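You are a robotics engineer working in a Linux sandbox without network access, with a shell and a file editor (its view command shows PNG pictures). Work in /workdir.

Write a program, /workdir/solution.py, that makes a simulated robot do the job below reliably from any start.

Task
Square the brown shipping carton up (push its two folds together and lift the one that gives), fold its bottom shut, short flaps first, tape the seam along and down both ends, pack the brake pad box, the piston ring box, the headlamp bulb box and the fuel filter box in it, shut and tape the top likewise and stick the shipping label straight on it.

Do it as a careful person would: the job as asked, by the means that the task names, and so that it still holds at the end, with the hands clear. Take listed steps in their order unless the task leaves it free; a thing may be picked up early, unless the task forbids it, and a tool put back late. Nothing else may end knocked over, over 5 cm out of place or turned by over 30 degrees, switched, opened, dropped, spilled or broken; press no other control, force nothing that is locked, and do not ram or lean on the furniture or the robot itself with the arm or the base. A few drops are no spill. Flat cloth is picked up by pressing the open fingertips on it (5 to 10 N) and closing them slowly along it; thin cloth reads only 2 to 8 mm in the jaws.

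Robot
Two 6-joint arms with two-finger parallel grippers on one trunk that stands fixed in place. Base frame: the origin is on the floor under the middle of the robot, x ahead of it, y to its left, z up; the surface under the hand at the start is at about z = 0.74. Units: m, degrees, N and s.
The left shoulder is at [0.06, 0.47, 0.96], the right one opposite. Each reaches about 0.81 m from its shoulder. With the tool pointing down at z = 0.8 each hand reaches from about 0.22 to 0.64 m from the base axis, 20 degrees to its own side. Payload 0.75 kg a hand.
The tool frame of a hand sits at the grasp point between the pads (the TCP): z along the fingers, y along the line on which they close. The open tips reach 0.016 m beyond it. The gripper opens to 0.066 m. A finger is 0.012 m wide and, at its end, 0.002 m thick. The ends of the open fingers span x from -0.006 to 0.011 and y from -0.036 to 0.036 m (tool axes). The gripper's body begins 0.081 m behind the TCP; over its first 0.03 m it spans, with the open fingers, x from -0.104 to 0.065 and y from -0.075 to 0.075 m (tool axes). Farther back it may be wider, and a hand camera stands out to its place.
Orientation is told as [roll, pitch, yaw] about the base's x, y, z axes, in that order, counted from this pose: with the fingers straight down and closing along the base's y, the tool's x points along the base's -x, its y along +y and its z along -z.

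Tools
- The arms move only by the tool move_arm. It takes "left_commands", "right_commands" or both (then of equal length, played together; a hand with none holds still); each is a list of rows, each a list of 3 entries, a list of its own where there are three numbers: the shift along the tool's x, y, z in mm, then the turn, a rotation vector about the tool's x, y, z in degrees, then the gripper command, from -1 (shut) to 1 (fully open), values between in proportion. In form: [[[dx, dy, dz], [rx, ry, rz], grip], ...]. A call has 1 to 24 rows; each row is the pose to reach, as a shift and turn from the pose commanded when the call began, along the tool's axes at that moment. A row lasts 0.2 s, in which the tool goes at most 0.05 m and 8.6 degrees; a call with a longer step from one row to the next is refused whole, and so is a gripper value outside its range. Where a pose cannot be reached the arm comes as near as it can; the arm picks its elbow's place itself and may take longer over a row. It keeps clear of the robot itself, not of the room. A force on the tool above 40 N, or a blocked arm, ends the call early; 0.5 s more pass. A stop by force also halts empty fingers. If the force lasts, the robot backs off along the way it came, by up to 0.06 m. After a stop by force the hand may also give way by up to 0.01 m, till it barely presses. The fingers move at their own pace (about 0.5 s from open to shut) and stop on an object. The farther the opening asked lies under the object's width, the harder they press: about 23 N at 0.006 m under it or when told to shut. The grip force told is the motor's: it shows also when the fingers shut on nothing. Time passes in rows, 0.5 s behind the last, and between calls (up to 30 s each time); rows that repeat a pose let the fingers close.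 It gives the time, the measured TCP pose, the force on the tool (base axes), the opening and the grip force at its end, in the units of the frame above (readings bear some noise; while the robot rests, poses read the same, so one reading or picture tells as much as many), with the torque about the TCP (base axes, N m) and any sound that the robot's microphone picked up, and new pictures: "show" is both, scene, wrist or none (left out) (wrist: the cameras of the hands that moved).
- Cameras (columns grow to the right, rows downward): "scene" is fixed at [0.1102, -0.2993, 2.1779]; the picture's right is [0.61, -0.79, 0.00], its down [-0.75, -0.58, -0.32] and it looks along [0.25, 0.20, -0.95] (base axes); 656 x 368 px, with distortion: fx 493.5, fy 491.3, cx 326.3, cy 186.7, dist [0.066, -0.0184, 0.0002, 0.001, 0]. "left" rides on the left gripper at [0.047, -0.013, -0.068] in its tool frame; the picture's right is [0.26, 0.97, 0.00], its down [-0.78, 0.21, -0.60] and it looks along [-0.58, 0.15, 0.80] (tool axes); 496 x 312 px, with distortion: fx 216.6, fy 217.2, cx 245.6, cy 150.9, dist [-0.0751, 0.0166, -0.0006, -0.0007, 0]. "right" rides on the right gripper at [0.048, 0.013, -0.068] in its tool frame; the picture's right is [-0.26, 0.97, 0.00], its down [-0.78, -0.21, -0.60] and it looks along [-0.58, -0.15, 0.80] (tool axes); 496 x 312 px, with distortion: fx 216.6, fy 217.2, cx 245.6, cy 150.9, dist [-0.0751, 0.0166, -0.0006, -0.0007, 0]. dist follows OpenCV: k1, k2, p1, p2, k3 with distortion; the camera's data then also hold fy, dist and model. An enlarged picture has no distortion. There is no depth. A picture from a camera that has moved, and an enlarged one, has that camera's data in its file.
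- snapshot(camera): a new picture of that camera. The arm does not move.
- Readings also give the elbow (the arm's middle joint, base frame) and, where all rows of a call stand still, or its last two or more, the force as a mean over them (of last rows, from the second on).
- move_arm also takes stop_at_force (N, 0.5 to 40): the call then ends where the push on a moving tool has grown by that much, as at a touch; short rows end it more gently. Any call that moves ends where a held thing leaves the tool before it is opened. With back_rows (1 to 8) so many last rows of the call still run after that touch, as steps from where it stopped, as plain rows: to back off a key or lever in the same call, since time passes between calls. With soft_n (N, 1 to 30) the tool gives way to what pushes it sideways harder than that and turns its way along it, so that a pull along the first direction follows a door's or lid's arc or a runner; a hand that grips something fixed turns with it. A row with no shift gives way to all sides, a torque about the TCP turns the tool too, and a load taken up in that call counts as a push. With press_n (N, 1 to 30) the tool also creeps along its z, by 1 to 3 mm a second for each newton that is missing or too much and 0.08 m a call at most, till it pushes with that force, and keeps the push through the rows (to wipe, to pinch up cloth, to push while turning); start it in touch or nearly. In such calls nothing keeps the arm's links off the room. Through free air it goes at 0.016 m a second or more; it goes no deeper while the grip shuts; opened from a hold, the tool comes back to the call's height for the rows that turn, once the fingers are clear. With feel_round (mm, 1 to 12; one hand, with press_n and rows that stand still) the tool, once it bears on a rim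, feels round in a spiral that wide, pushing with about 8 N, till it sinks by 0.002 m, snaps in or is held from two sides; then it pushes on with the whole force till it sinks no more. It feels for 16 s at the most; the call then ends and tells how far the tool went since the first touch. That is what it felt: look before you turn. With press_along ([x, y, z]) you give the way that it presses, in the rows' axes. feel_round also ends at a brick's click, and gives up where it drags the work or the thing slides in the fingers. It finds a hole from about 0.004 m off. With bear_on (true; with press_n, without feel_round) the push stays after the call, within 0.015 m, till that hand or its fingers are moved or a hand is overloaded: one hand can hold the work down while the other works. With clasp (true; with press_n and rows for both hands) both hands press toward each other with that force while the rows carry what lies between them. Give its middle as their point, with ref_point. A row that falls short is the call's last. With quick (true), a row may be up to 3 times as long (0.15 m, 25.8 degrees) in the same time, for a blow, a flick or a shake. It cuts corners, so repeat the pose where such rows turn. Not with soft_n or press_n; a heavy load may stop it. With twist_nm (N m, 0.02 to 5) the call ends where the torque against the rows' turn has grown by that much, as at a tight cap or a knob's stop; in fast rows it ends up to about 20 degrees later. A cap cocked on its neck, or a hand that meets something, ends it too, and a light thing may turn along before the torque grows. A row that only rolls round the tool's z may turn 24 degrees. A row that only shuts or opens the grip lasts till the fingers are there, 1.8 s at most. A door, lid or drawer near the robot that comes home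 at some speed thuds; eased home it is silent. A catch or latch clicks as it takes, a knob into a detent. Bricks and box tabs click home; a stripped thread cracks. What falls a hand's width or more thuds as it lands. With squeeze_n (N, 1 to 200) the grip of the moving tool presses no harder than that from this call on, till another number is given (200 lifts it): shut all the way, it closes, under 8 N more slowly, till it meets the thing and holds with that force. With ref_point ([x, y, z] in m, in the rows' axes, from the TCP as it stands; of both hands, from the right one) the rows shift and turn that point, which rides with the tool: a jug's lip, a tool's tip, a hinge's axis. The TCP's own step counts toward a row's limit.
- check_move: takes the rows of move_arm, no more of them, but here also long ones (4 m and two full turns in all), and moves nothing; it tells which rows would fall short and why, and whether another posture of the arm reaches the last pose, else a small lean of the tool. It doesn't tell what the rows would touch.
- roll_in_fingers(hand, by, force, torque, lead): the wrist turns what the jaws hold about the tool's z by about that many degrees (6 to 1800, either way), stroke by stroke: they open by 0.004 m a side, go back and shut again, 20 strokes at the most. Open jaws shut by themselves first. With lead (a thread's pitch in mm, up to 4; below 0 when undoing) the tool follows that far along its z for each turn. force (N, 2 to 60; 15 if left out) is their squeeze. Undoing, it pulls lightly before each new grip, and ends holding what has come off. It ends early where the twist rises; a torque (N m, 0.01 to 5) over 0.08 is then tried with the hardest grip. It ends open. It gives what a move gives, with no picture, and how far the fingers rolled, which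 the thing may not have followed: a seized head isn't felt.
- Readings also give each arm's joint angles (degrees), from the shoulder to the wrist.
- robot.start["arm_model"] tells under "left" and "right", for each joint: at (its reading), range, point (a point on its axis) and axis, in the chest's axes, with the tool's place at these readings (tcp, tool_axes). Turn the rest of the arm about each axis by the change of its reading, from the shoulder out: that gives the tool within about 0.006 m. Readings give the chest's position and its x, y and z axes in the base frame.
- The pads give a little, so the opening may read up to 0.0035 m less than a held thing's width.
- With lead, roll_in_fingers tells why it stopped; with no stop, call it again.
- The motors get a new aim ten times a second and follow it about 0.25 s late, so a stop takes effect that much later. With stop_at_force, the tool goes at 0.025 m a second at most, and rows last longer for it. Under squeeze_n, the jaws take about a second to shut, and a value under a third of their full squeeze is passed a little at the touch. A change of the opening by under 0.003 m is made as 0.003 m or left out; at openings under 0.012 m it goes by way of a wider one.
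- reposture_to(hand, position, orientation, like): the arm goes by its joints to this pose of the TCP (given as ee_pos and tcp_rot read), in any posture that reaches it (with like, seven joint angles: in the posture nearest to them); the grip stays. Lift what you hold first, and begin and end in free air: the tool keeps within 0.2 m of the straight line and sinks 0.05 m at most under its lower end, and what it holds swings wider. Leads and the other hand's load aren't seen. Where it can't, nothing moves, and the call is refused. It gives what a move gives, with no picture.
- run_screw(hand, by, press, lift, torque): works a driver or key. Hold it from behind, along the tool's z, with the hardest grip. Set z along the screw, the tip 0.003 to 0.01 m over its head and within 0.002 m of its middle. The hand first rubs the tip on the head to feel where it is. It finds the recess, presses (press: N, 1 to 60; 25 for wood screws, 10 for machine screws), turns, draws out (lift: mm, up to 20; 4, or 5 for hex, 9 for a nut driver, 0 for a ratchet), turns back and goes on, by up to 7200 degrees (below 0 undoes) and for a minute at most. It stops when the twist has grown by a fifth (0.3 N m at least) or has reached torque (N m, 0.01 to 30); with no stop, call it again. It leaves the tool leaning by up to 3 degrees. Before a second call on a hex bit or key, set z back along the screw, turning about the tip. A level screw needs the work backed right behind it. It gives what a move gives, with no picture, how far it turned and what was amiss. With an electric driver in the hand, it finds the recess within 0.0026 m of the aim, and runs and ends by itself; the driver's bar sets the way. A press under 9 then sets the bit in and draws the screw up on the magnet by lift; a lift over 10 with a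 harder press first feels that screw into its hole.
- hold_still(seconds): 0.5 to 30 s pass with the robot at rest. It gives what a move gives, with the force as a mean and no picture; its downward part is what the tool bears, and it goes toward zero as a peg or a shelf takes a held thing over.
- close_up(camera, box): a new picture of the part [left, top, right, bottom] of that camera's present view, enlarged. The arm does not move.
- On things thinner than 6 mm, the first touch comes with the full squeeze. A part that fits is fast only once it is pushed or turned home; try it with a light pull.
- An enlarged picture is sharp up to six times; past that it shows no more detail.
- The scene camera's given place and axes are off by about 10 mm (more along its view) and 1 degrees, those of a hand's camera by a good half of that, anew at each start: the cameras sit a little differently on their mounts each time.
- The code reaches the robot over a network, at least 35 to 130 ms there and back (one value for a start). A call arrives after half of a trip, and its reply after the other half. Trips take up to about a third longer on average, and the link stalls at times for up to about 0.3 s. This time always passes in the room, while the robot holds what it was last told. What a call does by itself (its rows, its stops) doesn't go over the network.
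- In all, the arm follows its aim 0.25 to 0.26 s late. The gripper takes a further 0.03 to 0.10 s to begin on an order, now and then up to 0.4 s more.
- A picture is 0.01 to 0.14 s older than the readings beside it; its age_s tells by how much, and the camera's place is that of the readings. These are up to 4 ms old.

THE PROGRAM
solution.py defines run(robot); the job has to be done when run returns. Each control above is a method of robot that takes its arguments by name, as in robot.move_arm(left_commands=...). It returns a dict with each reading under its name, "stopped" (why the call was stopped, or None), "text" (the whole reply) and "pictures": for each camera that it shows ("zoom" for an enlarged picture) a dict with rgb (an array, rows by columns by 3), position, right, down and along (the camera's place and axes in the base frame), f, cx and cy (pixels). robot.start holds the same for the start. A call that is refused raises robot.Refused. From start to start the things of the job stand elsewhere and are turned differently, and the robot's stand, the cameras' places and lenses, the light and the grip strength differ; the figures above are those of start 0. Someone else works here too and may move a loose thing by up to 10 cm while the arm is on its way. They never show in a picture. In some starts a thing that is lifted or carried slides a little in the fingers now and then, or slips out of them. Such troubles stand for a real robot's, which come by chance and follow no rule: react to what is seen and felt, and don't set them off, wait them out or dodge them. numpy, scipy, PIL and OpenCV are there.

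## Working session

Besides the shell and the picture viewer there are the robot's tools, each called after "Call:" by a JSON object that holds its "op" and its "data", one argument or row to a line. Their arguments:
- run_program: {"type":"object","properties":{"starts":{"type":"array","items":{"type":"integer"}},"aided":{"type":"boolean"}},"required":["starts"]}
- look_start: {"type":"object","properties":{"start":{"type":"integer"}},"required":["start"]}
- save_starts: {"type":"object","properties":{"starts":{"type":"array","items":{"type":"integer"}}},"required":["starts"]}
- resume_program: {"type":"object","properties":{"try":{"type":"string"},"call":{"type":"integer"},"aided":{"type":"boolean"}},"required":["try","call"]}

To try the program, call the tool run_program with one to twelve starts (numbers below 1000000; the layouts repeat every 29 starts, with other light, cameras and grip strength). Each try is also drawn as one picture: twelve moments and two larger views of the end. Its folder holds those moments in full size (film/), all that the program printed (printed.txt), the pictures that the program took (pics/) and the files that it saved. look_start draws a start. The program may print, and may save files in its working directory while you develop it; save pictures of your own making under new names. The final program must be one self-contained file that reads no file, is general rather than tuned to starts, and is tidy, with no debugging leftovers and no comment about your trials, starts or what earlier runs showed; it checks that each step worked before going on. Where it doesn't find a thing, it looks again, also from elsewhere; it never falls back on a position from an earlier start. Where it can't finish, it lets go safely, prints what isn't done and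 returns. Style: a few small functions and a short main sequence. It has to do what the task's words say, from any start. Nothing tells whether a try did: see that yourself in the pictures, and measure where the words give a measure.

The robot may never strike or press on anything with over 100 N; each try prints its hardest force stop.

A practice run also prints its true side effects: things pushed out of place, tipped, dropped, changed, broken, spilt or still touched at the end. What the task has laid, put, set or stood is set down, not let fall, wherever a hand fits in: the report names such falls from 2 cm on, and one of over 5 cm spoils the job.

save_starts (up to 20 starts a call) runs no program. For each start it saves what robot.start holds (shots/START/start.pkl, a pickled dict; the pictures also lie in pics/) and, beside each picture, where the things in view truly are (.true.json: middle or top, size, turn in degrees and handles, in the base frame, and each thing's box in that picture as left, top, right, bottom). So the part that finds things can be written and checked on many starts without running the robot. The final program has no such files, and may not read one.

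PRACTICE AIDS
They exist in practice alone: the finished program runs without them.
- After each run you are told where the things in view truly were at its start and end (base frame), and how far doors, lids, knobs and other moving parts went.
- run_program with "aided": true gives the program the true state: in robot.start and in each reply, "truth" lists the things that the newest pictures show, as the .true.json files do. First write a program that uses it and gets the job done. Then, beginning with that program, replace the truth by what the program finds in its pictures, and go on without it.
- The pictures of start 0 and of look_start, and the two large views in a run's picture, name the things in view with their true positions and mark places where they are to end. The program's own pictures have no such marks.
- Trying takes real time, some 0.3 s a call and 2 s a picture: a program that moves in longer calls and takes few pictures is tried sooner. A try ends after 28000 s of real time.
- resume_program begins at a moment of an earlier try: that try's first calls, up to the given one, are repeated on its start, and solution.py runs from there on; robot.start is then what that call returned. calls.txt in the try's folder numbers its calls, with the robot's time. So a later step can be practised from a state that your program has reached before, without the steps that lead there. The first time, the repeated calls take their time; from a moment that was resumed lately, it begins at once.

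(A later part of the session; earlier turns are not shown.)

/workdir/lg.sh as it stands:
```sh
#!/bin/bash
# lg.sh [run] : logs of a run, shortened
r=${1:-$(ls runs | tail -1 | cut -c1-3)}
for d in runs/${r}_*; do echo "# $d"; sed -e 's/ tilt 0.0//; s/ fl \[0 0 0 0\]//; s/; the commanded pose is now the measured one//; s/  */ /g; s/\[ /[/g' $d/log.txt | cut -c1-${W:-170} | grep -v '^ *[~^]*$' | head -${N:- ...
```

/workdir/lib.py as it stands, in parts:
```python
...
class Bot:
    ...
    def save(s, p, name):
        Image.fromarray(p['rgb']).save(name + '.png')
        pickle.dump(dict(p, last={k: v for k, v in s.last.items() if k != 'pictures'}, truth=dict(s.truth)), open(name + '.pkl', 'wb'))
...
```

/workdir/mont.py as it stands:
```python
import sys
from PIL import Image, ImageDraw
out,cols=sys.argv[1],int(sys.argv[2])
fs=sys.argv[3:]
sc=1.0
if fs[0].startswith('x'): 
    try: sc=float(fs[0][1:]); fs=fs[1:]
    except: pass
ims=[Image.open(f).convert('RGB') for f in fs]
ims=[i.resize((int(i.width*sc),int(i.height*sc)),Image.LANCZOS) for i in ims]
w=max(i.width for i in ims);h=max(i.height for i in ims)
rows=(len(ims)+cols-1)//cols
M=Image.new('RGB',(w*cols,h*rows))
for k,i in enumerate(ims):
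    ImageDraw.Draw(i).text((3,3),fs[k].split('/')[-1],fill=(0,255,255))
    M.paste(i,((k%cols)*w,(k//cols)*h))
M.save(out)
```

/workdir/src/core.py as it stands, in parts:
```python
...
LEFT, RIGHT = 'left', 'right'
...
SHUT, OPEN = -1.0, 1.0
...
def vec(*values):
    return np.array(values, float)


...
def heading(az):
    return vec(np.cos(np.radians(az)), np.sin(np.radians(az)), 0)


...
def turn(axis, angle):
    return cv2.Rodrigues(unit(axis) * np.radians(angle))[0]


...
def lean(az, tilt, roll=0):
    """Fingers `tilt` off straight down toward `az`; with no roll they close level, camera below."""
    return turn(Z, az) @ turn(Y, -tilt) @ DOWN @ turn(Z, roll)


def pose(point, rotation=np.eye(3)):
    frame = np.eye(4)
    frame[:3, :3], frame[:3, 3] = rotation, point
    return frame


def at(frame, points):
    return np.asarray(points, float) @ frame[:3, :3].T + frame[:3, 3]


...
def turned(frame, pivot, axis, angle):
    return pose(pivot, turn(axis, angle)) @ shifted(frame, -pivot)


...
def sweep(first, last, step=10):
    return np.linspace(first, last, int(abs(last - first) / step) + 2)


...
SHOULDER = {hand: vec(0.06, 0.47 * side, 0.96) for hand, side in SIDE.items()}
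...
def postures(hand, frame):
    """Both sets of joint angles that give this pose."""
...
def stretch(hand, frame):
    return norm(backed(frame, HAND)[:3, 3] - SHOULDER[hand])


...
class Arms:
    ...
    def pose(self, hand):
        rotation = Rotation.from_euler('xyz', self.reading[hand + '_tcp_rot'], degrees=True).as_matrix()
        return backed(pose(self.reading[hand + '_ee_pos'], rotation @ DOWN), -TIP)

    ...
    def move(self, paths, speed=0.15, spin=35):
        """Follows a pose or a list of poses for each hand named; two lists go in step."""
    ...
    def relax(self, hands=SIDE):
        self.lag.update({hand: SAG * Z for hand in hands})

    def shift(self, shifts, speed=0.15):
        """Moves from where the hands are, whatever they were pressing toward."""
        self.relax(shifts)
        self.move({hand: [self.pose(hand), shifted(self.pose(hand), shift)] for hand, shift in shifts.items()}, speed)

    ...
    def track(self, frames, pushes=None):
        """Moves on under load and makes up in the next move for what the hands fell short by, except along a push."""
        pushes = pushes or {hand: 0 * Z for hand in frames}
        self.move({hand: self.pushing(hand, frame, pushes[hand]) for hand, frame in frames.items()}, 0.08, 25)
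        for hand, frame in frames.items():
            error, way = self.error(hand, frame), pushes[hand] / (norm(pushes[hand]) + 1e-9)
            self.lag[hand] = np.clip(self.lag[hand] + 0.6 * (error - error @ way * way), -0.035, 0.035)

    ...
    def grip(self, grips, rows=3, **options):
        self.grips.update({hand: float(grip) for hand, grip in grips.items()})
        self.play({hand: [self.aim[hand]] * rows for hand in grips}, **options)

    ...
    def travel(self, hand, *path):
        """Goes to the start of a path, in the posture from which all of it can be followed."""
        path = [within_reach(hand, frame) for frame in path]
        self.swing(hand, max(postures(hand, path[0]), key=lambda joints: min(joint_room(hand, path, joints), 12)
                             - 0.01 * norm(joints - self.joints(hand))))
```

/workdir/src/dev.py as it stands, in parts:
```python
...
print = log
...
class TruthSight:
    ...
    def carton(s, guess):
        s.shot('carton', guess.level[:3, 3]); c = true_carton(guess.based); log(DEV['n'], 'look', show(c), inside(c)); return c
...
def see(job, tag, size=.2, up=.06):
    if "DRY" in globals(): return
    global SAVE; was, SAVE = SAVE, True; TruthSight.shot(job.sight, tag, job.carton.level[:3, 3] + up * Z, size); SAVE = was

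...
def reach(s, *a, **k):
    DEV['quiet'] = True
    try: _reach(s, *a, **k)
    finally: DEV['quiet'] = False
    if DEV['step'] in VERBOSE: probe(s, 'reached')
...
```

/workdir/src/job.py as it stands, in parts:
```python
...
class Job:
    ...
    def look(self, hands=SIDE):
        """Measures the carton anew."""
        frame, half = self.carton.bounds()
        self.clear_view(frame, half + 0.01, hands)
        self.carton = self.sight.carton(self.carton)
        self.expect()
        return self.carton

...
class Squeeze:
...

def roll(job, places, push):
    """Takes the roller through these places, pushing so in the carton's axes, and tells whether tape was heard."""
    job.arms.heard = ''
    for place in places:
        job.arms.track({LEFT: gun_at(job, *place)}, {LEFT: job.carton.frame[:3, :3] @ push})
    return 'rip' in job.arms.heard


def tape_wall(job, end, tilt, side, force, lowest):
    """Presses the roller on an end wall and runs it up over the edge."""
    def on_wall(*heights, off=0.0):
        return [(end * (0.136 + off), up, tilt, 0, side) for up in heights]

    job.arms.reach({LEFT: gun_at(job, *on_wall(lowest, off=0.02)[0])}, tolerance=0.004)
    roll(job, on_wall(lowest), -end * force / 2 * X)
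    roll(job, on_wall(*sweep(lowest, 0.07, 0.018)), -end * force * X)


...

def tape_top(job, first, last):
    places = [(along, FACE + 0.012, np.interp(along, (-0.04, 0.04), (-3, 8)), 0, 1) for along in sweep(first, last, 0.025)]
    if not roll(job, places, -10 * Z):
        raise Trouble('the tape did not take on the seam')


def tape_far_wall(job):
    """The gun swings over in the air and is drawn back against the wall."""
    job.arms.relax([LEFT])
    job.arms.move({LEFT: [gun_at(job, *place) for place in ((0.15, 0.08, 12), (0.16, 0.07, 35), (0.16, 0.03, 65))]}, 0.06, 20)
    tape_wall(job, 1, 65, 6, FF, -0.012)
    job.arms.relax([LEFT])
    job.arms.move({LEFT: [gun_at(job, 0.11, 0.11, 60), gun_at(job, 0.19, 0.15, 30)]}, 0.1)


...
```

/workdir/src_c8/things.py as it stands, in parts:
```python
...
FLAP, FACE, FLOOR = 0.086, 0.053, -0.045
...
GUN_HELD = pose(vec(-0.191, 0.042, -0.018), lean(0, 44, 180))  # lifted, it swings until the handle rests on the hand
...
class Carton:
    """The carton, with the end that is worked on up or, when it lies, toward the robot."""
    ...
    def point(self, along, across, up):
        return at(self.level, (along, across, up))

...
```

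```bash
cd /workdir; cat > k5.py <<'EOF'
src=open('/workdir/src/core.py').read()+open('/workdir/src/things.py').read()
exec(src)
np.set_printoptions(precision=3, suppress=True, linewidth=200)
def gun_at(c, along, up, tilt, across=0.0, side=0.0):
    upright = np.column_stack([-Z, -X, Y])
    return c.frame @ pose(vec(along, across, up), turn(Y, tilt) @ upright @ turn(Y, side)) @ GUN_HELD
for d in (0.50,0.53,0.555,0.6):
  for off in (95,103,110):
    for based in (True,False):
        p=SHOULDER[LEFT]+d*heading(-52); c=Carton(p[0],p[1],-52+off,based=based)
        out=[]
        for name,a in dict(near=(-.136,.02,-20),near30=(-.136,.02,-30),top0=(-.11,.065,-3),top1=(.135,.065,8),far65=(.136,.02,65),far55=(.136,.02,55)).items():
            f=gun_at(c,*a); q=postures(LEFT,f)[0]
            out.append(f'{name} {stretch(LEFT,f):.3f} q1={q[1]:.0f}')
        print(d,off,'based' if based else 'open ',' | '.join(out))
EOF
python3 k5.py; for r in 103 104 105; do N=60 W=200 ./lg.sh $r; done
```

```text
0.5 95 based near 0.518 q1=30 | near30 0.544 q1=39 | top0 0.481 q1=12 | top1 0.445 q1=4 | far65 0.528 q1=46 | far55 0.508 q1=37
0.5 95 open  near 0.549 q1=28 | near30 0.569 q1=37 | top0 0.528 q1=12 | top1 0.496 q1=3 | far65 0.540 q1=39 | far55 0.528 q1=31
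0.5 103 based near 0.558 q1=39 | near30 0.588 q1=52 | top0 0.508 q1=18 | top1 0.426 q1=-1 | far65 0.472 q1=36 | far55 0.455 q1=27
0.5 103 open  near 0.588 q1=40 | near30 0.612 q1=58 | top0 0.552 q1=19 | top1 0.479 q1=-2 | far65 0.486 q1=28 | far55 0.477 q1=21
0.5 110 based near 0.592 q1=51 | near30 0.625 q1=67 | top0 0.532 q1=24 | top1 0.412 q1=-4 | far65 0.421 q1=29 | far55 0.407 q1=20
0.5 110 open  near 0.620 q1=55 | near30 0.648 q1=60 | top0 0.574 q1=26 | top1 0.466 q1=-5 | far65 0.436 q1=19 | far55 0.432 q1=12
0.53 95 based near 0.541 q1=35 | near30 0.566 q1=45 | top0 0.505 q1=18 | top1 0.469 q1=9 | far65 0.547 q1=50 | far55 0.528 q1=41
0.53 95 open  near 0.571 q1=34 | near30 0.590 q1=45 | top0 0.549 q1=18 | top1 0.517 q1=9 | far65 0.559 q1=44 | far55 0.547 q1=36
0.53 103 based near 0.582 q1=47 | near30 0.611 q1=67 | top0 0.532 q1=24 | top1 0.450 q1=5 | far65 0.490 q1=39 | far55 0.474 q1=30
0.53 103 open  near 0.610 q1=55 | near30 0.634 q1=59 | top0 0.574 q1=26 | top1 0.500 q1=4 | far65 0.503 q1=31 | far55 0.496 q1=24
0.53 110 based near 0.616 q1=64 | near30 0.649 q1=67 | top0 0.556 q1=30 | top1 0.436 q1=2 | far65 0.438 q1=31 | far55 0.426 q1=23
0.53 110 open  near 0.643 q1=56 | near30 0.670 q1=60 | top0 0.597 q1=36 | top1 0.488 q1=1 | far65 0.453 q1=22 | far55 0.450 q1=15
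0.555 95 based near 0.560 q1=40 | near30 0.585 q1=51 | top0 0.525 q1=22 | top1 0.489 q1=13 | far65 0.563 q1=54 | far55 0.545 q1=44
0.555 95 open  near 0.590 q1=41 | near30 0.609 q1=58 | top0 0.568 q1=24 | top1 0.536 q1=14 | far65 0.575 q1=48 | far55 0.564 q1=40
0.555 103 based near 0.602 q1=57 | near30 0.631 q1=67 | top0 0.553 q1=29 | top1 0.470 q1=9 | far65 0.505 q1=42 | far55 0.491 q1=33
0.555 103 open  near 0.629 q1=56 | near30 0.653 q1=60 | top0 0.593 q1=34 | top1 0.519 q1=9 | far65 0.518 q1=34 | far55 0.511 q1=28
0.555 110 based near 0.637 q1=64 | near30 0.669 q1=68 | top0 0.577 q1=37 | top1 0.456 q1=6 | far65 0.453 q1=33 | far55 0.442 q1=25
0.555 110 open  near 0.663 q1=57 | near30 0.690 q1=61 | top0 0.616 q1=47 | top1 0.506 q1=6 | far65 0.467 q1=25 | far55 0.465 q1=18
0.6 95 based near 0.597 q1=53 | near30 0.620 q1=67 | top0 0.563 q1=32 | top1 0.527 q1=22 | far65 0.595 q1=64 | far55 0.578 q1=53
0.6 95 open  near 0.624 q1=56 | near30 0.642 q1=59 | top0 0.603 q1=41 | top1 0.571 q1=24 | far65 0.606 q1=66 | far55 0.596 q1=52
0.6 103 based near 0.639 q1=64 | near30 0.667 q1=68 | top0 0.591 q1=42 | top1 0.508 q1=18 | far65 0.535 q1=47 | far55 0.522 q1=39
0.6 103 open  near 0.664 q1=57 | near30 0.688 q1=61 | top0 0.629 q1=48 | top1 0.553 q1=19 | far65 0.547 q1=41 | far55 0.542 q1=34
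0.6 110 based near 0.674 q1=65 | near30 0.706 q1=68 | top0 0.615 q1=56 | top1 0.494 q1=14 | far65 0.482 q1=38 | far55 0.473 q1=30
0.6 110 open  near 0.699 q1=58 | near30 0.726 q1=62 | top0 0.652 q1=49 | top1 0.540 q1=15 | far65 0.495 q1=30 | far55 0.494 q1=24
# runs/103_start17
== 16 tape_seam call 599 t=717.7
 604 reached (0.387,0.024) az 40 sh 92 based GUN [-148 0 13] est [-146 -10 15] lean -22 side -3 piv 42 tw 1 F[10 6 7] q[89 45 49 -46 64 43] d[2. 0.4 -0.8 1.1 0.3 2.2] 
 606 GUN [-147 1 7] est [-138 -11 13] lean -19 side -3 piv 41 tw -0 F[-9 -11 10] q[89 42 54 -47 62 46] d[-0.3 -0.9 1.3 0.2 0.1 -2.2] 
 608 GUN [-136 2 -2] est [-115 -8 11] lean -18 side -3 piv 41 tw -3 F[-8 -9 4] q[88 42 57 -49 61 46] d[-0.5 -1.1 1. -0.5 0.2 -3.4] rip, snap, rip
 610 GUN [-135 1 -3] est [-112 -3 11] lean -18 side -2 piv 43 tw -4 F[-10 -14 -1] q[88 41 57 -49 62 46] d[-0.3 -2.3 0.8 -0.4 0.8 -4.5] 
 612 GUN [-135 5 4] est [-111 9 20] lean -18 side -1 piv 45 tw -4 F[-5 -5 -8] q[88 41 56 -47 64 43] d[-0.5 -2.8 -1. -0.9 0.8 -5. ] snap, rip
 614 GUN [-136 -2 43] est [-111 3 60] lean -20 side -1 piv 46 tw -4 F[3 6 -8] q[89 41 49 -45 69 35] d[-1. -1.5 -1.6 -1. 0.6 -2. ] 
 616 GUN [-100 -13 75] est [-94 -5 82] lean -27 side 1 piv 47 tw 1 F[9 11 -7] q[87 42 45 -45 71 32] d[0.1 -1. -1.4 -0.6 0.1 -0.6] 
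 618 (0.388,0.024) az 40 sh 92 based GUN [-114 -7 64] est [-108 3 65] lean -6 side 1 piv 48 tw 1 F[-6 -11 2] q[78 26 65 -27 54 34] d[-0. -2.4 0.2 0.4 -0.6 1.2] 
 620 (0.387,0.024) az 40 sh 92 based GUN [-112 -6 65] est [-121 6 59] lean -6 side 3 piv 48 tw 4 F[-5 -7 16] q[77 22 72 -25 47 36] d[-0.6 0.4 1.2 1.2 0.4 3.9] rip
 622 GUN [-88 3 64] est [-100 5 57] lean -6 side -0 piv 45 tw 4 F[-4 -6 16] q[74 20 75 -23 45 34] d[-0.8 0.5 1.2 0.8 0.3 1.9] rip
 624 GUN [-61 2 64] est [-70 2 57] lean -5 side -1 piv 45 tw 4 F[-4 -5 16] q[70 18 78 -20 43 30] d[-0.8 0.6 1. 0.6 0.3 1.8] 
 626 (0.388,0.024) az 40 sh 92 based GUN [-36 -1 64] est [-44 0 57] lean -5 side -1 piv 45 tw 4 F[-4 -4 15] q[67 17 79 -16 42 25] d[-0.8 0.1 1.6 0.3 -0.3 2. ] rip
 628 (0.387,0.024) az 40 sh 92 based GUN [-36 0 63] est [-44 -1 57] lean -4 side -1 piv 44 tw 3 F[-4 -4 15] q[67 17 79 -16 42 25] d[-0.8 0.2 1.6 0.2 -0.2 2.2] 
 630 GUN [-36 0 63] est [-44 -1 57] lean -4 side -1 piv 44 tw 3 F[-4 -5 14] q[67 17 79 -16 42 25] d[-0.8 0.2 1.5 0.2 -0.1 2.2] 
 632 GUN [-36 0 63] est [-44 0 57] lean -4 side -1 piv 44 tw 3 F[-3 -3 15] q[67 17 79 -16 42 25] d[-0.8 0.2 1.5 0.2 -0.1 2.2] 
 636 reached (0.387,0.025) az 40 sh 92 based GUN [-34 0 64] est [-44 0 57] lean -5 side -1 piv 44 tw 4 F[-4 -3 14] q[67 17 79 -16 42 25] d[-0.8 0.3 1.4 0.2 -0. 2.3] 
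 638 (0.388,0.024) az 40 sh 92 based GUN [-35 0 64] est [-44 0 57] lean -5 side -1 piv 45 tw 4 F[-3 -4 14] q[66 17 79 -16 42 25] d[-0.7 0.3 1.3 0.2 -0. 2.3] 
 640 GUN [-35 0 64] est [-44 0 57] lean -5 side -1 piv 45 tw 4 F[-3 0 13] q[66 17 79 -16 42 25] d[-0.9 0.3 1.3 0.3 -0.1 2.1] 
 642 (0.388,0.025) az 40 sh 92 based GUN [-9 -3 64] est [-17 -2 56] lean -2 side -1 piv 45 tw 4 F[-4 -5 14] q[61 15 81 -9 40 17] d[-0.9 0.3 1.1 0.5 0.2 1.2] rip
 644 (0.388,0.024) az 40 sh 92 based GUN [15 0 64] est [8 0 56] lean 1 side -1 piv 45 tw 4 F[-2 -5 14] q[56 14 82 0 39 9] d[-0.7 0.1 1.4 0.8 -0.1 0.3] rip
 646 (0.388,0.025) az 40 sh 92 based GUN [19 -3 63] est [25 -2 55] lean 8 side -1 piv 45 tw 1 F[-2 -4 12] q[51 14 83 9 38 0] d[-0.8 0.3 0.9 0.1 0.6 -0.2] 
 648 GUN [36 -1 64] est [45 0 54] lean 11 side -1 piv 45 tw 0 F[-1 -4 11] q[47 14 84 16 39 -6] d[-0.8 0.4 0.4 -0.1 0.7 -0.9] rip
 650 GUN [53 0 64] est [63 3 53] lean 12 side -1 piv 45 tw 0 F[-3 5 8] q[44 14 84 19 40 -10] d[-0.9 0.8 -0.1 -0.4 0.7 -1.7] rip
 652 GUN [76 1 64] est [86 1 53] lean 12 side -2 piv 44 tw 0 F[-3 5 9] q[41 15 82 22 42 -14] d[-0.9 0.8 -0.4 -0.5 0.8 -1.8] rip
 654 (0.388,0.025) az 40 sh 92 based fl [91 92 90 90] GUN [98 -2 64] est [110 -1 52] lean 12 side -1 piv 45 tw -0 F[-3 5 9] q[38 16 80 24 43 -18] d[-0.9 0.7 -0.3 -0.5 0.8 -1.8] rip
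 656 GUN [120 -2 64] est [132 0 52] lean 12 side -1 piv 45 tw -0 F[-3 4 9] q[35 18 79 26 45 -22] d[-0.8 0.7 -0.2 -0.7 0.6 -1.6] rip
 658 (0.388,0.025) az 40 sh 92 based fl [90 92 90 90] GUN [168 4 40] est [160 7 14] lean 65 side 1 piv 46 tw 0 F[-11 11 -3] q[5 62 38 73 84 -26] d[-0.1 -1.1 -0.3 1.9 0. 1.2] 
 663 reached GUN [158 -1 -32] est [148 5 -58] lean 68 side 5 piv 46 tw 0 F[-4 3 -3] q[5 64 50 77 78 -36] d[0.1 -6.5 -0.7 1.9 0. 2.7] 
 665 (0.386,0.024) az 40 sh 92 based fl [90 92 90 90] GUN [137 1 -41] est [125 8 -65] lean 70 side 4 piv 46 tw 0 F[12 -9 -9] q[6 62 58 79 76 -38] d[1.7 -8. -0.3 1.9 0.4 3.7] rip
 667 (0.371,0.014) az 43 sh 92 based fl [90 92 90 90] GUN [138 -13 -33] est [122 -6 -50] lean 70 side -0 piv 46 tw 2 F[2 2 -7] q[8 62 57 79 76 -34] d[1.6 -7.4 -1.9 1.6 0.7 4.7] 
 669 (0.370,0.013) az 43 sh 92 based fl [90 92 90 90] GUN [138 -17 -20] est [122 -11 -37] lean 71 side -0 piv 46 tw 2 F[3 -1 -10] q[8 62 55 79 77 -32] d[1.5 -8. -2.1 1.3 0.8 4.6] 
 671 (0.368,0.011) az 43 sh 92 based fl [90 92 90 90] GUN [138 -18 -3] est [122 -12 -20] lean 71 side -1 piv 45 tw 2 F[3 0 -9] q[8 60 54 78 77 -29] d[1.1 -8.1 -2. 1.2 0.8 4.2] 
 673 GUN [138 -17 14] est [122 -13 -3] lean 71 side -1 piv 45 tw 2 F[4 -3 -10] q[8 59 54 78 78 -27] d[0.9 -8.1 -1.9 1.4 0.7 4. ] 
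 675 (0.368,0.011) az 43 sh 92 based GUN [138 -18 31] est [122 -13 14] lean 71 side -1 piv 45 tw 2 F[2 -1 -9] q[9 57 54 78 78 -26] d[0.7 -8. -2.1 1.6 0.6 4. ] 
 677 GUN [137 -18 48] est [123 -13 30] lean 72 side -1 piv 46 tw 2 F[2 -2 -9] q[8 56 53 77 79 -24] d[0.6 -8.1 -2.2 1.4 0.5 4.3] 
 679 GUN [210 1 84] est [206 3 67] lean 33 side -7 piv 45 tw 2 F[1 -4 -7] q[15 40 44 47 78 -22] d[-0.2 -5.2 -7.1 -0.2 2.1 4.2] snap
 681 GUN [121 168 78] est [128 173 67] lean 12 side -5 piv 46 tw 1 F[2 -6 -2] q[30 -12 112 32 50 -29] d[1.4 -5.8 -2.4 -3.2 0.3 4.4] 
 683 GUN [122 168 78] est [128 174 66] lean 12 side -5 piv 46 tw 2 F[2 -6 -3] q[30 -13 112 32 50 -29] d[1.4 -5.7 -2.6 -3.2 0.3 4.4] 
== 17 put_gun_back call 683 t=781.4
 NOTE 686 stopped in row 12 (left hand): the force on the tool passed its limit at 47 N (the readings are from after the stop)
on.py", line 240, in play
 self.call('move_arm', rows, **commands, **options)
 File "solution.py", line 228, in call
 raise Trouble(self.reading['stopped'])
<run_path>.Trouble: stopped in row 12 (left hand): the force on the tool passed its limit at 47 N (the readings are from after the stop)
== end call 686 t 792.6
# runs/104_start17
== 16 tape_seam call 599 t=717.7
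 NOTE 600 left joints allow a turn about the tool's z of: [220.0, -130.0]
 NOTE 601 left joints allow a turn about the tool's z of: [220.0, -130.0]
 NOTE 602 left joints allow a turn about the tool's z of: [220.0, -130.0]
 NOTE 603 left joints allow a turn about the tool's z of: [220.0, -130.0]
 604 reached (0.387,0.024) az 40 sh 92 based GUN [-147 -1 13] est [-146 -10 15] lean -23 side -2 piv 42 tw 1 F[10 5 6] q[89 45 49 -46 64 43] d[2. 0.5 -0.8 1.1 0.4 2.3] 
 NOTE 605 left joints allow a turn about the tool's z of: [210.0, -130.0]
 606 GUN [-148 2 7] est [-138 -10 12] lean -19 side -3 piv 41 tw -0 F[-9 -12 10] q[89 42 54 -47 61 46] d[-0.2 -0.7 1.1 -0. 0.5 -2.2] 
 NOTE 607 left joints allow a turn about the tool's z of: [210.0, -130.0] | heard: rip, snap, rip
 608 GUN [-135 2 -1] est [-114 -8 11] lean -18 side -3 piv 41 tw -3 F[-5 -6 1] q[88 41 58 -49 61 46] d[-0.4 -0.9 0.7 -0.6 0.5 -3.6] rip, snap, rip
 NOTE 609 left joints allow a turn about the tool's z of: [210.0, -130.0]
 610 GUN [-134 4 -3] est [-112 -2 11] lean -18 side -3 piv 42 tw -3 F[-9 -13 -2] q[88 41 58 -49 62 46] d[-0.2 -2.1 0.4 -0.4 1. -4.6] 
 NOTE 611 left joints allow a turn about the tool's z of: [210.0, -130.0] | heard: snap, rip
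 612 GUN [-133 3 5] est [-112 8 19] lean -19 side -1 piv 46 tw -4 F[-4 -5 -8] q[88 41 56 -47 64 43] d[-0.5 -2.7 -1.1 -0.9 0.9 -5. ] snap, rip
 NOTE 613 left joints allow a turn about the tool's z of: [200.0, -140.0]
 614 GUN [-136 -1 43] est [-111 2 60] lean -20 side -1 piv 45 tw -4 F[3 6 -8] q[89 41 49 -45 69 36] d[-1.2 -1.5 -1.8 -0.7 0.6 -2.5] 
 NOTE 615 left joints allow a turn about the tool's z of: [200.0, -140.0]
 616 GUN [-100 -15 76] est [-93 -5 85] lean -27 side 1 piv 47 tw 0 F[5 5 -5] q[87 41 45 -45 71 31] d[0.2 -0.8 -1.5 -0.5 0.3 -0.5] 
 NOTE 617 left joints allow a turn about the tool's z of: [210.0, -140.0]
 618 GUN [-113 -8 64] est [-108 2 65] lean -6 side 1 piv 48 tw 1 F[-5 -10 2] q[78 26 65 -27 54 34] d[0.2 -2.3 0.1 0.3 -0.3 1.1] 
 NOTE 619 left joints allow a turn about the tool's z of: [210.0, -130.0] | heard: rip
 620 GUN [-113 -5 64] est [-121 5 59] lean -6 side 3 piv 48 tw 4 F[-4 -6 15] q[77 22 72 -25 47 36] d[-0.6 0.4 1.2 1.3 0.4 3.8] rip
 NOTE 621 left joints allow a turn about the tool's z of: [210.0, -140.0] | heard: rip
 622 GUN [-89 3 64] est [-100 4 57] lean -5 side -0 piv 45 tw 4 F[-4 -5 16] q[74 20 75 -23 45 34] d[-0.8 0.4 1.2 0.9 0.4 2. ] rip
 NOTE 623 left joints allow a turn about the tool's z of: [200.0, -140.0]
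 624 GUN [-58 2 64] est [-69 2 57] lean -5 side -1 piv 44 tw 4 F[-4 -5 15] q[70 18 78 -20 43 30] d[-0.8 0.6 1.1 0.6 0.2 2. ] 
 NOTE 625 left joints allow a turn about the tool's z of: [200.0, -140.0] | heard: rip
 626 GUN [-35 1 64] est [-44 0 57] lean -5 side -1 piv 44 tw 4 F[-4 -5 15] q[67 17 79 -17 42 25] d[-0.9 0.3 1.5 0.5 -0.2 2.1] rip
 NOTE 627 right joints allow a turn about the tool's z of: [60.0, -280.0]
 628 GUN [-33 0 64] est [-44 0 57] lean -5 side -1 piv 45 tw 4 F[-3 -4 15] q[67 17 79 -17 42 25] d[-0.9 0.3 1.4 0.4 -0.1 2.3] 
 NOTE 629 right joints allow a turn about the tool's z of: [60.0, -280.0]
 630 GUN [-33 0 64] est [-44 0 57] lean -5 side -1 piv 45 tw 4 F[-3 -3 14] q[67 17 79 -17 42 25] d[-0.9 0.3 1.4 0.4 -0.1 2.3] 
 NOTE 631 right joints allow a turn about the tool's z of: [60.0, -280.0]
 632 GUN [-34 -2 64] est [-44 0 57] lean -5 side -0 piv 45 tw 4 F[-3 -4 15] q[67 17 79 -17 42 25] d[-0.9 0.4 1.4 0.4 -0. 2.3] 
 NOTE 633 right joints allow a turn about the tool's z of: [90.0, -260.0]
 NOTE 634 right joints allow a turn about the tool's z of: [80.0, -260.0]
 NOTE 635 right joints allow a turn about the tool's z of: [80.0, -260.0]
 636 reached GUN [-34 -2 64] est [-44 0 57] lean -5 side -0 piv 45 tw 4 F[-4 -3 14] q[67 17 79 -16 42 25] d[-0.9 0.4 1.3 0.3 -0. 2.3] 
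 NOTE 637 right joints allow a turn about the tool's z of: [90.0, -250.0]
 638 (0.388,0.024) az 40 sh 92 based GUN [-35 0 64] est [-44 1 57] lean -5 side -1 piv 45 tw 4 F[-3 -2 12] q[67 17 79 -16 42 25] d[-0.8 0.4 1.2 0.3 -0. 2.3] 
 NOTE 639 left joints allow a turn about the tool's z of: [200.0, -150.0]
 640 GUN [-35 0 64] est [-44 0 57] lean -5 side -1 piv 45 tw 4 F[-3 0 14] q[67 17 79 -16 42 25] d[-0.9 0.4 1.2 0.5 -0.1 2.2] 
 NOTE 641 left joints allow a turn about the tool's z of: [190.0, -150.0] | heard: rip
 642 (0.388,0.025) az 40 sh 92 based GUN [-9 -1 64] est [-17 -3 56] lean -2 side -1 piv 44 tw 4 F[-4 -5 14] q[61 15 81 -9 39 17] d[-0.9 0.3 1. 0.7 0.3 1.2] rip
 NOTE 643 left joints allow a turn about the tool's z of: [180.0, -160.0] | heard: rip
 644 (0.388,0.024) az 40 sh 92 based GUN [13 -3 64] est [6 -1 56] lean 1 side -1 piv 45 tw 4 F[-2 -5 13] q[56 14 82 0 39 9] d[-0.7 -0. 1.6 0.4 -0.1 0.5] rip
 NOTE 645 left joints allow a turn about the tool's z of: [170.0, -170.0]
 646 (0.388,0.025) az 40 sh 92 based GUN [18 -2 63] est [26 0 55] lean 9 side -1 piv 45 tw 0 F[-2 -4 11] q[51 14 84 9 38 1] d[-0.7 0.3 0.8 0.2 0.6 -0.7] 
 NOTE 647 left joints allow a turn about the tool's z of: [160.0, -180.0] | heard: rip
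 648 GUN [39 -1 64] est [48 2 54] lean 10 side -0 piv 45 tw 1 F[-1 -1 9] q[46 14 84 16 39 -7] d[-0.5 0.6 0.2 -0.3 0.6 -0.7] rip
 NOTE 649 left joints allow a turn about the tool's z of: [160.0, -180.0] | heard: rip
 650 GUN [51 0 64] est [60 2 53] lean 12 side -1 piv 45 tw 0 F[-3 5 8] q[44 14 83 19 40 -10] d[-0.8 0.7 -0.1 -0.7 0.6 -1.6] rip
 NOTE 651 left joints allow a turn about the tool's z of: [160.0, -190.0] | heard: rip
 652 (0.388,0.025) az 40 sh 92 based fl [91 92 90 90] GUN [76 -4 64] est [87 0 53] lean 12 side -0 piv 46 tw -0 F[-3 5 9] q[40 15 82 22 42 -14] d[-0.7 0.7 -0.1 -0.7 0.7 -1.8] rip
 NOTE 653 left joints allow a turn about the tool's z of: [150.0, -190.0] | heard: rip
 654 GUN [99 -5 64] est [110 -1 53] lean 12 side -0 piv 45 tw -0 F[-4 5 9] q[38 16 80 24 44 -18] d[-0.8 0.7 -0.2 -0.7 0.7 -1.7] rip
 NOTE 655 left joints allow a turn about the tool's z of: [150.0, -190.0] | heard: rip
CALL 655 [34. 18.1 78.4 25.5 45.9 -23. ] [34.9 17.5 78.6 26.3 45.1 -21.1] [0.02 0.001 0.006] ['stopped', 'text', 'time_s', 'chest position', 'chest axes', 'heard', 'truth', 'pictures']
 656 GUN [122 -3 64] est [132 -1 52] lean 12 side -1 piv 45 tw 0 F[-3 4 8] q[35 18 79 26 45 -21] d[-0.9 0.6 -0.2 -0.8 0.8 -1.9] rip
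 NOTE 657 left joints allow a turn about the tool's z of: [150.0, -200.0]
# runs/105_start17
[4.9 61.9 37.5 73. 84.5 -25.5] (np.float64(0.045775904865365744), np.float64(4.980105549804865)) [-0.013 0.011 -0.042]
{'at': [60.66, 17.31, 0.0, 65.98, 0.16, 97.68, 60.41], 'range': [[-175.0, 175.0], [-104.0, 70.0], [0.0, 0.0], [2.0, 178.0], [-175.0, 175.0], [-105.0, 126.0], [-175.0, 175.0]], 'point': [[0.06, 0.47, -
 NOTE 1 every row is in reach
every row is in reach
```

```bash
cd /workdir; python3 - <<'EOF'
import re
s=open('src/job.py').read()
old=s[s.index('def tape_wall('):s.index('def tape_top(')]
new='''def on_wall(job, end, up, off=0.0):
    """The hand's pose for the roller on an end wall, turned flat along the wall to spare the arm a full stretch."""
    frame = gun_at(job, end * (0.136 + off), up, WALL_TILT[end], 0, WALL_SIDE[end])
    roller = at(frame, job.arms.tool[LEFT])
    choices = [turned(frame, roller, job.carton.frame[:3, 0], -angle) for angle in range(WALL_TURN[0], WALL_TURN[1])]
    return min(choices, key=lambda choice: max(stretch(LEFT, choice), 0.54))


def tape_wall(job, end, lowest):
    """Presses the roller on an end wall and runs it up over the edge."""
    push = -end * WALL_PUSH[end] * X
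    job.arms.reach({LEFT: on_wall(job, end, lowest, 0.02)}, tolerance=0.004)
    roll(job, [on_wall(job, end, lowest)], push / 2)
    roll(job, [on_wall(job, end, up) for up in sweep(lowest, lowest + 0.06, 0.015)], push)


def tape_near_wall(job):
    tape_wall(job, -1, 0.018)
    job.arms.relax([LEFT])
    job.arms.move({LEFT: [gun_at(job, -0.1, 0.092, -10), gun_at(job, -0.115, 0.08, -5)]}, 0.04, 15)


'''
s=s.replace(old,new)
s=s.replace('''    for place in places:
        job.arms.track({LEFT: gun_at(job, *place)}, {LEFT: job.carton.frame[:3, :3] @ push})''','''    for frame in frames:
        job.arms.track({LEFT: frame}, {LEFT: job.carton.frame[:3, :3] @ push})''').replace('def roll(job, places, push):','def roll(job, frames, push):').replace('Takes the roller through these places','Takes the hand through these poses')
s=s.replace('''    places = [(along, FACE + 0.012, np.interp(along, (-0.04, 0.04), (-3, 8)), 0, 1) for along in sweep(first, last, 0.025)]
    if not roll(job, places, -10 * Z):''','''    frames = [gun_at(job, along, FACE + 0.012, np.interp(along, (-0.04, 0.04), (-3, 8)), 0, 1) for along in sweep(first, last, 0.025)]
    if not roll(job, frames, -10 * Z):''')
s=s.replace('''(0.16, 0.07, 35), (0.16, 0.03, 65))]}, 0.06, 20)
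    tape_wall(job, 1, 65, 6, FF, -0.012)''','''(0.16, 0.07, 35), (0.16, 0.03, WALL_TILT[1]))]}, 0.06, 20)
    tape_wall(job, 1, -0.012)''').replace("gun_at(job, 0.11, 0.11, 60), gun_at(job, 0.19, 0.15, 30)","gun_at(job, 0.11, 0.11, 50), gun_at(job, 0.19, 0.15, 30)")
open('src/job.py','w').write(s)
EOF
cat > x9.py <<'EOF'
WALL_TILT, WALL_SIDE, WALL_PUSH, WALL_TURN = {-1: -22, 1: 55}, {-1: 0, 1: 4}, {-1: 6.5, 1: 6}, (15, 25)
def wall_views(job):
    arms, c = job.arms, job.carton
    arms.shift({RIGHT: -0.1 * heading(c.az + 90)})
    c = job.look(); see(job, 'top', .17); arms.grip({LEFT: OPEN, RIGHT: OPEN}, 1)
    f = pose(c.point(.2, .09, .05), lean(c.az - 125, 45)); arms.travel(LEFT, f)
    Image.fromarray(arms.robot.snapshot(camera='left')['pictures']['left']['rgb']).save('far.png')
    f = pose(c.point(-.17, -.06, .09), lean(c.az + 20, 15)); arms.travel(RIGHT, f)
    Image.fromarray(arms.robot.snapshot(camera='right')['pictures']['right']['rgb']).save('near.png')
STEPS = STEPS[:[k for k, s in enumerate(STEPS) if s is put_gun_back and k >= (pickle.loads(base64.b64decode(STATE))['k'] if 'STATE' in globals() else 0)][0] + 1] + (wall_views,)
EOF
./b.py -r 102 16 -v tape_seam -x x9.py
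```

```text
resume 102_start17 call 598
```

Call:
{"op": "resume_program", "data": {
  "try": "102_start17",
  "call": 598,
  "aided": true
}}

```text
start 17: the program ran to its end; ended at 815 s after 104 calls; force stops 0; side effects: none; picture: runs/111_start17/film.png
truly, at the start (base frame, m): brake pad box middle [0.406, -0.43, 0.764], turned 56.0 degrees; brown shipping carton inside top [0.426, 0.155, 0.828], turned -94.0 degrees; piston ring box middle [0.492, -0.48, 0.76], turned 63.0 degrees; headlamp bulb box middle [0.481, -0.3, 0.769], turned 61.0 degrees; fuel filter box middle [0.568, -0.35, 0.768], turned 58.0 degrees; shipping label middle [0.539, 0.524, 0.824], turned -90.0 degrees; brown shipping carton back bottom flap middle [0.364, -0.011, 0.752], turned to 0.0 degrees (shut 90.0, open 0.0); brown shipping carton front bottom flap middle [0.377, 0.159, 0.742], turned to 0.0 degrees (shut 90.0, open 0.0); brown shipping carton left bottom flap middle [0.383, 0.193, 0.749], turned to 0.0 degrees (shut 90.0, open 0.0); brown shipping carton back wall middle [0.458, -0.018, 0.752], turned to 178.0 degrees (shut 90.0, open 0.0); brown shipping carton left wall middle [0.473, 0.187, 0.749], turned to 2.0 degrees (shut 90.0, open 0.0); brown shipping carton back top flap middle [0.551, -0.024, 0.752], turned to 0.0 degrees (shut 90.0, open 0.0); spares board middle [0.492, -0.381, 0.75], turned -30.0 degrees; brown shipping carton left top flap middle [0.562, 0.18, 0.749], turned to 0.0 degrees (shut 90.0, open 0.0); brown shipping carton front top flap middle [0.564, 0.145, 0.742], turned to 0.0 degrees (shut 90.0, open 0.0)
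truly, at the end (base frame, m): brown shipping carton middle [0.446, -0.039, 0.792], turned -140.0 degrees; shipping label middle [0.539, 0.524, 0.824], turned -90.0 degrees; brown shipping carton right top flap middle [0.327, -0.023, 0.839], turned to 90.7 degrees (shut 90.0, open 0.0); brown shipping carton right wall middle [0.294, -0.052, 0.792], turned to 87.7 degrees (shut 90.0, open 0.0); brown shipping carton left wall middle [0.482, 0.104, 0.792], turned to 87.7 degrees (shut 90.0, open 0.0); brown shipping carton left top flap middle [0.45, 0.075, 0.838], turned to 91.8 degrees (shut 90.0, open 0.0); red tape gun middle [0.481, 0.378, 0.778], turned -1.0 degrees; brown shipping carton front top flap middle [0.419, -0.006, 0.843], turned to 90.3 degrees (shut 90.0, open 0.0); brown shipping carton back top flap middle [0.358, 0.057, 0.843], turned to 90.1 degrees (shut 90.0, open 0.0); brown shipping carton back wall middle [0.33, 0.091, 0.792], turned to 92.3 degrees (shut 90.0, open 0.0); tape board middle [0.479, 0.442, 0.75], turned -90.0 degrees; brown shipping carton back bottom flap middle [0.358, 0.057, 0.742], turned to 90.1 degrees (shut 90.0, open 0.0); label feeder middle [0.565, 0.524, 0.786], turned -90.0 degrees; spares board middle [0.492, -0.381, 0.75], turned -30.0 degrees; carton leaflet middle [0.814, 0.058, 0.873], turned -87.0 degrees
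truly, parts that move: brown shipping carton back bottom flap turns from 90 (shut) to 0 (open) degrees: 0 at the start, 0 to 90.1 on the way, 90.1 at the end; brown shipping carton front bottom flap turns from 90 (shut) to 0 (open) degrees: 0 at the start, 0 to 0 on the way, 0 at the end; brown shipping carton left bottom flap turns from 90 (shut) to 0 (open) degrees: 0 at the start, 0 to 0 on the way, 0 at the end; brown shipping carton back wall turns from 90 (shut) to 0 (open) degrees: 178 at the start, 92.1 to 178 on the way, 92.3 at the end; brown shipping carton left wall turns from 90 (shut) to 0 (open) degrees: 2 at the start, 2 to 87.7 on the way, 87.7 at the end; brown shipping carton back top flap turns from 90 (shut) to 0 (open) degrees: 0 at the start, 0 to 90.3 on the way, 90.1 at the end; brown shipping carton left top flap turns from 90 (shut) to 0 (open) degrees: 0 at the start, 0 to 91.8 on the way, 91.8 at the end; brown shipping carton front top flap turns from 90 (shut) to 0 (open) degrees: 0 at the start, 0 to 90.4 on the way, 90.3 at the end
```

```bash
cd /workdir; N=80 W=150 ./lg.sh 111 | grep -v "GUN \[-\?[0-9]\{1,2\} -\?[0-9] 6[2-5]\]"; cd runs/111_start17; ls; python3 ../../mont.py /workdir/v/m.png 3 far.png near.png *_top.png
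```

```text
# runs/111_start17
== 16 tape_seam call 599 t=717.7
 604 reached (0.387,0.024) az 40 sh 92 based GUN [-146 -5 25] est [-150 -7 26] lean -25 side 13 piv 44 tw 2 F[3 -2 8] d[2 0 0 1 0 2] 
 606 GUN [-146 -12 25] est [-146 -3 25] lean -24 side 18 piv 47 tw 1 F[-8 -5 10] d[-1 0 1 0 0 -2] 
 608 GUN [-135 -16 18] est [-127 -5 27] lean -23 side 18 piv 47 tw -2 F[-4 -3 1] d[-1 0 1 0 0 -3] 
 610 GUN [-136 -18 16] est [-124 -3 23] lean -22 side 18 piv 48 tw -2 F[-8 -7 4] d[-1 -1 1 0 1 -4] 
 612 (0.388,0.025) az 40 sh 92 based GUN [-136 -15 14] est [-121 3 21] lean -22 side 17 piv 49 tw -3 F[-6 -8 -6] d[0 -2 0 0 1 -6] rip
 614 GUN [-136 -7 26] est [-120 10 36] lean -23 side 15 piv 49 tw -3 F[-4 -1 -9] d[-1 -3 -1 -1 1 -3] 
 616 GUN [-136 -13 48] est [-119 3 60] lean -24 side 15 piv 48 tw -3 F[-3 -1 -9] d[-1 -3 -1 -1 1 -2] 
 618 GUN [-101 -14 78] est [-98 -5 82] lean -31 side 13 piv 47 tw 1 F[0 0 -8] d[0 -3 -1 -1 0 0] 
 620 GUN [-115 -4 64] est [-109 3 65] lean -6 side 0 piv 47 tw 1 F[-5 -11 1] d[0 -2 0 0 0 1] 
 622 GUN [-109 4 64] est [-122 8 56] lean -8 side 0 piv 46 tw 5 F[-4 -6 14] d[-1 0 1 1 0 4] rip
 658 GUN [122 -2 64] est [132 -1 52] lean 11 side -1 piv 45 tw 0 F[-3 5 8] d[-1 1 0 0 0 -2] rip
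 660 GUN [163 3 40] est [159 8 15] lean 55 side 1 piv 46 tw 0 F[-9 10 -4] d[0 0 -2 2 1 2] 
 664 reached (0.388,0.026) az 40 sh 92 based fl [91 92 90 90] GUN [161 -5 13] est [154 -1 -15] lean 59 side 14 piv 47 tw 0 F[-3 2 -6] d[0 -2 -1 1 0 2]
 666 GUN [136 -1 10] est [127 3 -16] lean 60 side 12 piv 47 tw 1 F[10 -7 -8] d[1 -3 0 1 0 2] 
 668 GUN [137 -1 8] est [122 1 -13] lean 58 side 12 piv 46 tw 2 F[6 -3 -8] d[2 -3 0 1 1 4] 
 670 GUN [137 1 11] est [119 2 -4] lean 57 side 11 piv 45 tw 3 F[3 0 -9] d[2 -3 -1 1 1 4] 
 672 GUN [137 -1 27] est [119 -1 11] lean 57 side 11 piv 45 tw 3 F[3 -1 -8] d[2 -3 -1 1 1 4] 
 674 GUN [137 0 40] est [119 -2 24] lean 57 side 10 piv 45 tw 3 F[5 0 -8] d[2 -3 -1 1 1 4] 
 676 GUN [135 0 53] est [118 -3 37] lean 57 side 10 piv 44 tw 3 F[4 0 -8] d[2 -3 -1 1 0 4] 
 678 GUN [115 0 67] est [96 -2 54] lean 59 side 8 piv 44 tw 4 F[1 -1 -9] d[0 -3 -1 1 0 2] 
 680 GUN [196 9 135] est [189 6 120] lean 28 side -2 piv 44 tw 3 F[4 -4 -6] d[0 -3 -2 1 0 1] snap
 682 GUN [95 168 115] est [98 174 104] lean 9 side -1 piv 46 tw 2 F[2 -5 -2] d[0 -2 1 0 -1 1] 
 684 GUN [97 168 115] est [99 175 104] lean 9 side -0 piv 47 tw 3 F[2 -6 -2] d[0 -2 1 0 -1 1] 
== 17 put_gun_back call 684 t=783.0
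== 18 wall_views call 690 t=798.9
692 look (0.388,0.026) az 40 sh 92 based fl [91 92 90 90] pad? [-1 -60 -31] y0 ring? [2 56 -36] y0 t3 bulb? [-2 -1 -26] y0 filter? [-4 1 13] y-89
== end call 702 t 814.8
0694_wall_views_top.pkl
0694_wall_views_top.png
calls.txt
far.png
film
film.png
log.txt
near.png
pics
printed.txt
solution.py
state.pkl
```

View /workdir/v/m.png

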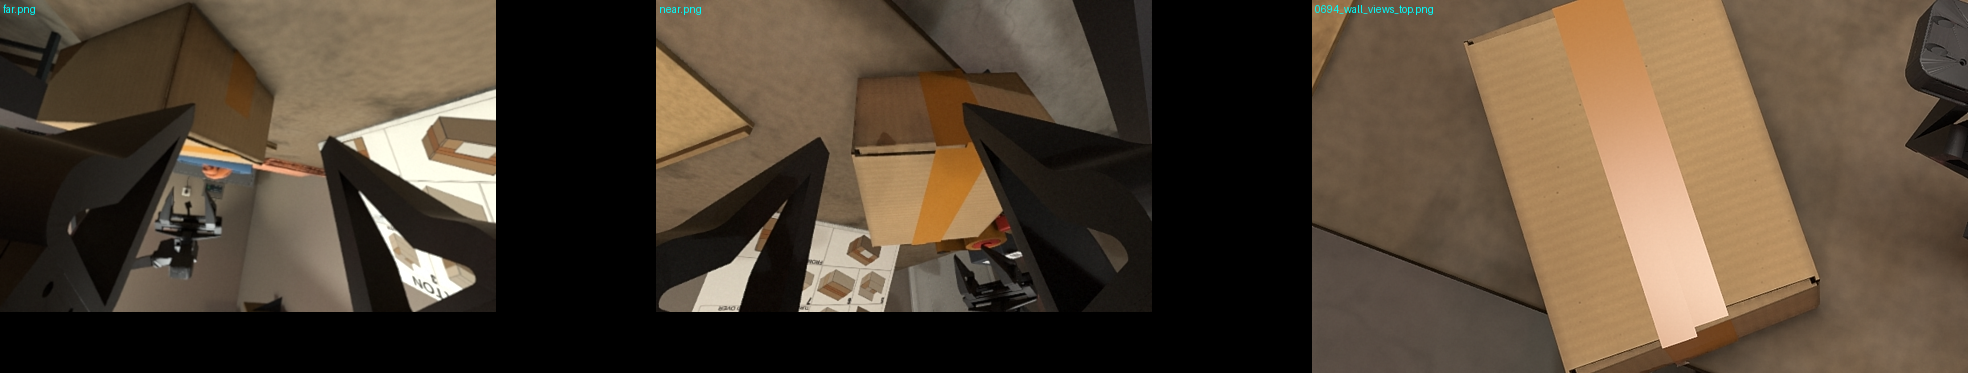

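```bash
cd /workdir; sed -n '/^def roll\|^def tape_near/,/^def clasping/p' src_c8/job.py; for r in 083 084 085 086; do N=90 W=130 ./lg.sh $r | grep -n "GUN \[1[1-9]\|==\|#" | tail -22; done 2>/dev/null | tail -50
```

```text
def roll(job, *places, speed=0.05):
    """Takes the roller through these places and tells whether tape was heard to come off.

    The arm is soft, so a place inside the carton stands for a push on it."""
    job.arms.heard = ''
    job.arms.move({LEFT: [gun_at(job, *place) for place in places]}, speed, 15)
    return 'rip' in job.arms.heard


def tape_wall(job, on_wall, lowest):
    """Presses the roller on an end wall, harder until the tape takes, and runs it up over the edge."""
    for depth in np.arange(0.028, 0.08, 0.012):
        if roll(job, *(on_wall(lowest + up, depth) for up in (0.018, 0, 0.018))):
            roll(job, on_wall(lowest, depth + 0.012), on_wall(0.07, depth + 0.012))
            return
    raise Trouble('the tape did not take on an end wall')


def tape_near_wall(job):
    """The gun hangs along this wall, so a turn of the wrist does the pressing."""
    job.arms.reach({LEFT: gun_at(job, -0.15, 0.005, -12)}, tolerance=0.004)
    tape_wall(job, lambda up, depth: (depth - 0.137, up + 0.2 * depth, -12 - 300 * depth, -0.004), -0.012)
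    roll(job, (-0.105, 0.09, -10), (-0.105, 0.062, -3))


def tape_top(job, first, last):
    def on_top(along):
        return along, np.interp(along, (-0.1, 0.1), (0.035, 0.02)), np.interp(along, (-0.04, 0), (0, 12)), 0.004, 3

    if not roll(job, *map(on_top, np.linspace(first, last, 6))):
        raise Trouble('the tape did not take on the seam')


def tape_far_wall(job):
    """The gun swings over in the air and is drawn back against the wall."""
    roll(job, (0.115, 0.08, 12), (0.155, 0.075, 25), (0.15, 0.015, 65, 0, 6))
    tape_wall(job, lambda up, depth: (0.13 - depth, up, 65, 0, 6), -0.022)
    roll(job, (0.11, 0.11, 60), (0.19, 0.15, 30), speed=0.1)


def tape_seam(job):
    arms = job.arms
    tape_near_wall(job)
    tape_top(job, -0.105, -0.04)
    arms.shift({RIGHT: 0.04 * Z})
    arms.grip({RIGHT: SHUT}, 1)
    arms.shift({RIGHT: -0.07 * heading(job.carton.az + 90) + 0.01 * Z})
    press_top(job, -0.05, -0.06, 14)
    tape_top(job, -0.04, 0.112)
    tape_far_wall(job)
    arms.move({LEFT: [gun_at(job, 0.17, 0.14, 15, 0.03), gun_at(job, 0.1, 0.11, 10, 0.17)]})
    arms.shift({RIGHT: 0.07 * Z})


def clasping(frame, tilt, gap=0.0):
1:# runs/083_start17
2:== 7 tape_seam call 202 t=255.5
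24: 248 L [138 -15 263] F[-5 10 -9] g22 GUN [135 -13 74] lean 13 side 5 piv 45 tw 0 snap
25: 250 L [147 -16 265] F[-4 9 -9] g22 GUN [143 -15 76] lean 13 side 5 piv 45 tw 0 
26: 252 L [204 -10 267] F[-7 9 -9] g22 GUN [151 -19 89] lean 28 side 9 piv 45 tw 0 
27: 254 L [251 -8 250] F[-7 9 -8] g22 GUN [154 -23 96] lean 43 side 11 piv 46 tw 0 
28: 256 L [281 -8 215] F[3 -3 -2] g22 GUN [147 -25 93] lean 58 side 11 piv 46 tw 0 
32: 264 L [211 -12 284] F[3 -5 -5] g22 GUN [114 -22 129] lean 43 side 9 piv 45 tw 1 
33: 266 L [188 -14 307] F[3 -4 -6] g22 GUN [124 -21 134] lean 32 side 8 piv 45 tw 1 
34: 268 L [203 -19 313] F[-7 10 -12] g22 GUN [172 -18 127] lean 21 side 6 piv 45 tw 1 
35: 270 L [129 102 331] F[3 -7 1] g22 GUN [120 112 142] lean 14 side 2 piv 45 tw 0 
38:== 8 put_gun_back call 276 t=315.8
39:== end call 284 t 333.0
1:# runs/084_start17
2:== 7 tape_seam call 202 t=255.5
16: 239 start L [312 -2 134] F[-2 1 -2] g22 GUN [170 3 26] lean 63 side 5 piv 44 tw 0 
17: 243 start L [305 -6 120] F[-7 7 -5] g22 GUN [161 -2 16] lean 64 side 5 piv 44 tw 0 
19: 245 pressed L [268 0 159] F[12 -9 -6] g22 GUN [138 -2 37] lean 57 side 7 piv 44 tw 4 snap, rip
20: 247 after GUN [138 -2 37] lean 57 side 7 piv 44 tw 4 
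21: 249 off L [257 -30 353] F[-4 4 -5] g23 GUN [174 -54 188] lean 38 side 15 piv 43 tw 4 snap
22: 251 off L [250 -31 346] F[4 -3 -2] g23 GUN [172 -48 175] lean 36 side 13 piv 42 tw 4 
23:== end call 255 t 324.3
1:# runs/085_start17
2:== 7 tape_seam call 202 t=255.5
21:== end call 224 t 274.2
1:# runs/086_start17
2:== 7 tape_seam call 202 t=255.5
18: 237 L [24 -2 256] F[-1 2 3] g22 GUN [17 -5 65] lean 14 side 6 piv 44 tw 0 rip
22: 245 L [182 -16 285] F[-7 9 -10] g22 GUN [144 0 102] lean 23 side 1 piv 44 tw 0 
23: 247 L [231 -12 250] F[-2 2 -3] g22 GUN [149 -3 81] lean 38 side 3 piv 44 tw -0 
24: 249 L [271 -6 198] F[-2 0 -1] g22 GUN [150 -7 61] lean 52 side 7 piv 45 tw -0 
25: 251 L [306 2 148] F[-9 9 -5] g22 GUN [156 -5 47] lean 66 side 8 piv 45 tw -0 
26: 253 L [280 9 110] F[12 -6 -6] g22 GUN [138 -8 1] lean 63 side 11 piv 46 tw 2 snap, rip
27: 255 L [277 9 111] F[7 -3 -8] g22 GUN [139 -8 -2] lean 61 side 11 piv 46 tw 3 
28: 257 L [268 9 130] F[5 -1 -9] g23 GUN [138 -8 7] lean 57 side 11 piv 46 tw 5 
30: 261 L [260 -7 279] F[13 -14 1] g23 (0.390,0.031) az 38 sh 88 GUN [162 -8 124] lean 44 side 7 piv 45 tw 5 
32: 265 L [125 104 331] F[4 -6 1] g22 GUN [125 108 140] lean 11 side 4 piv 47 tw 2 
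35:== 8 put_gun_back call 271 t=318.8
36:== 9 wall_views call 279 t=336.0
37:== end call 284 t 342.7
```

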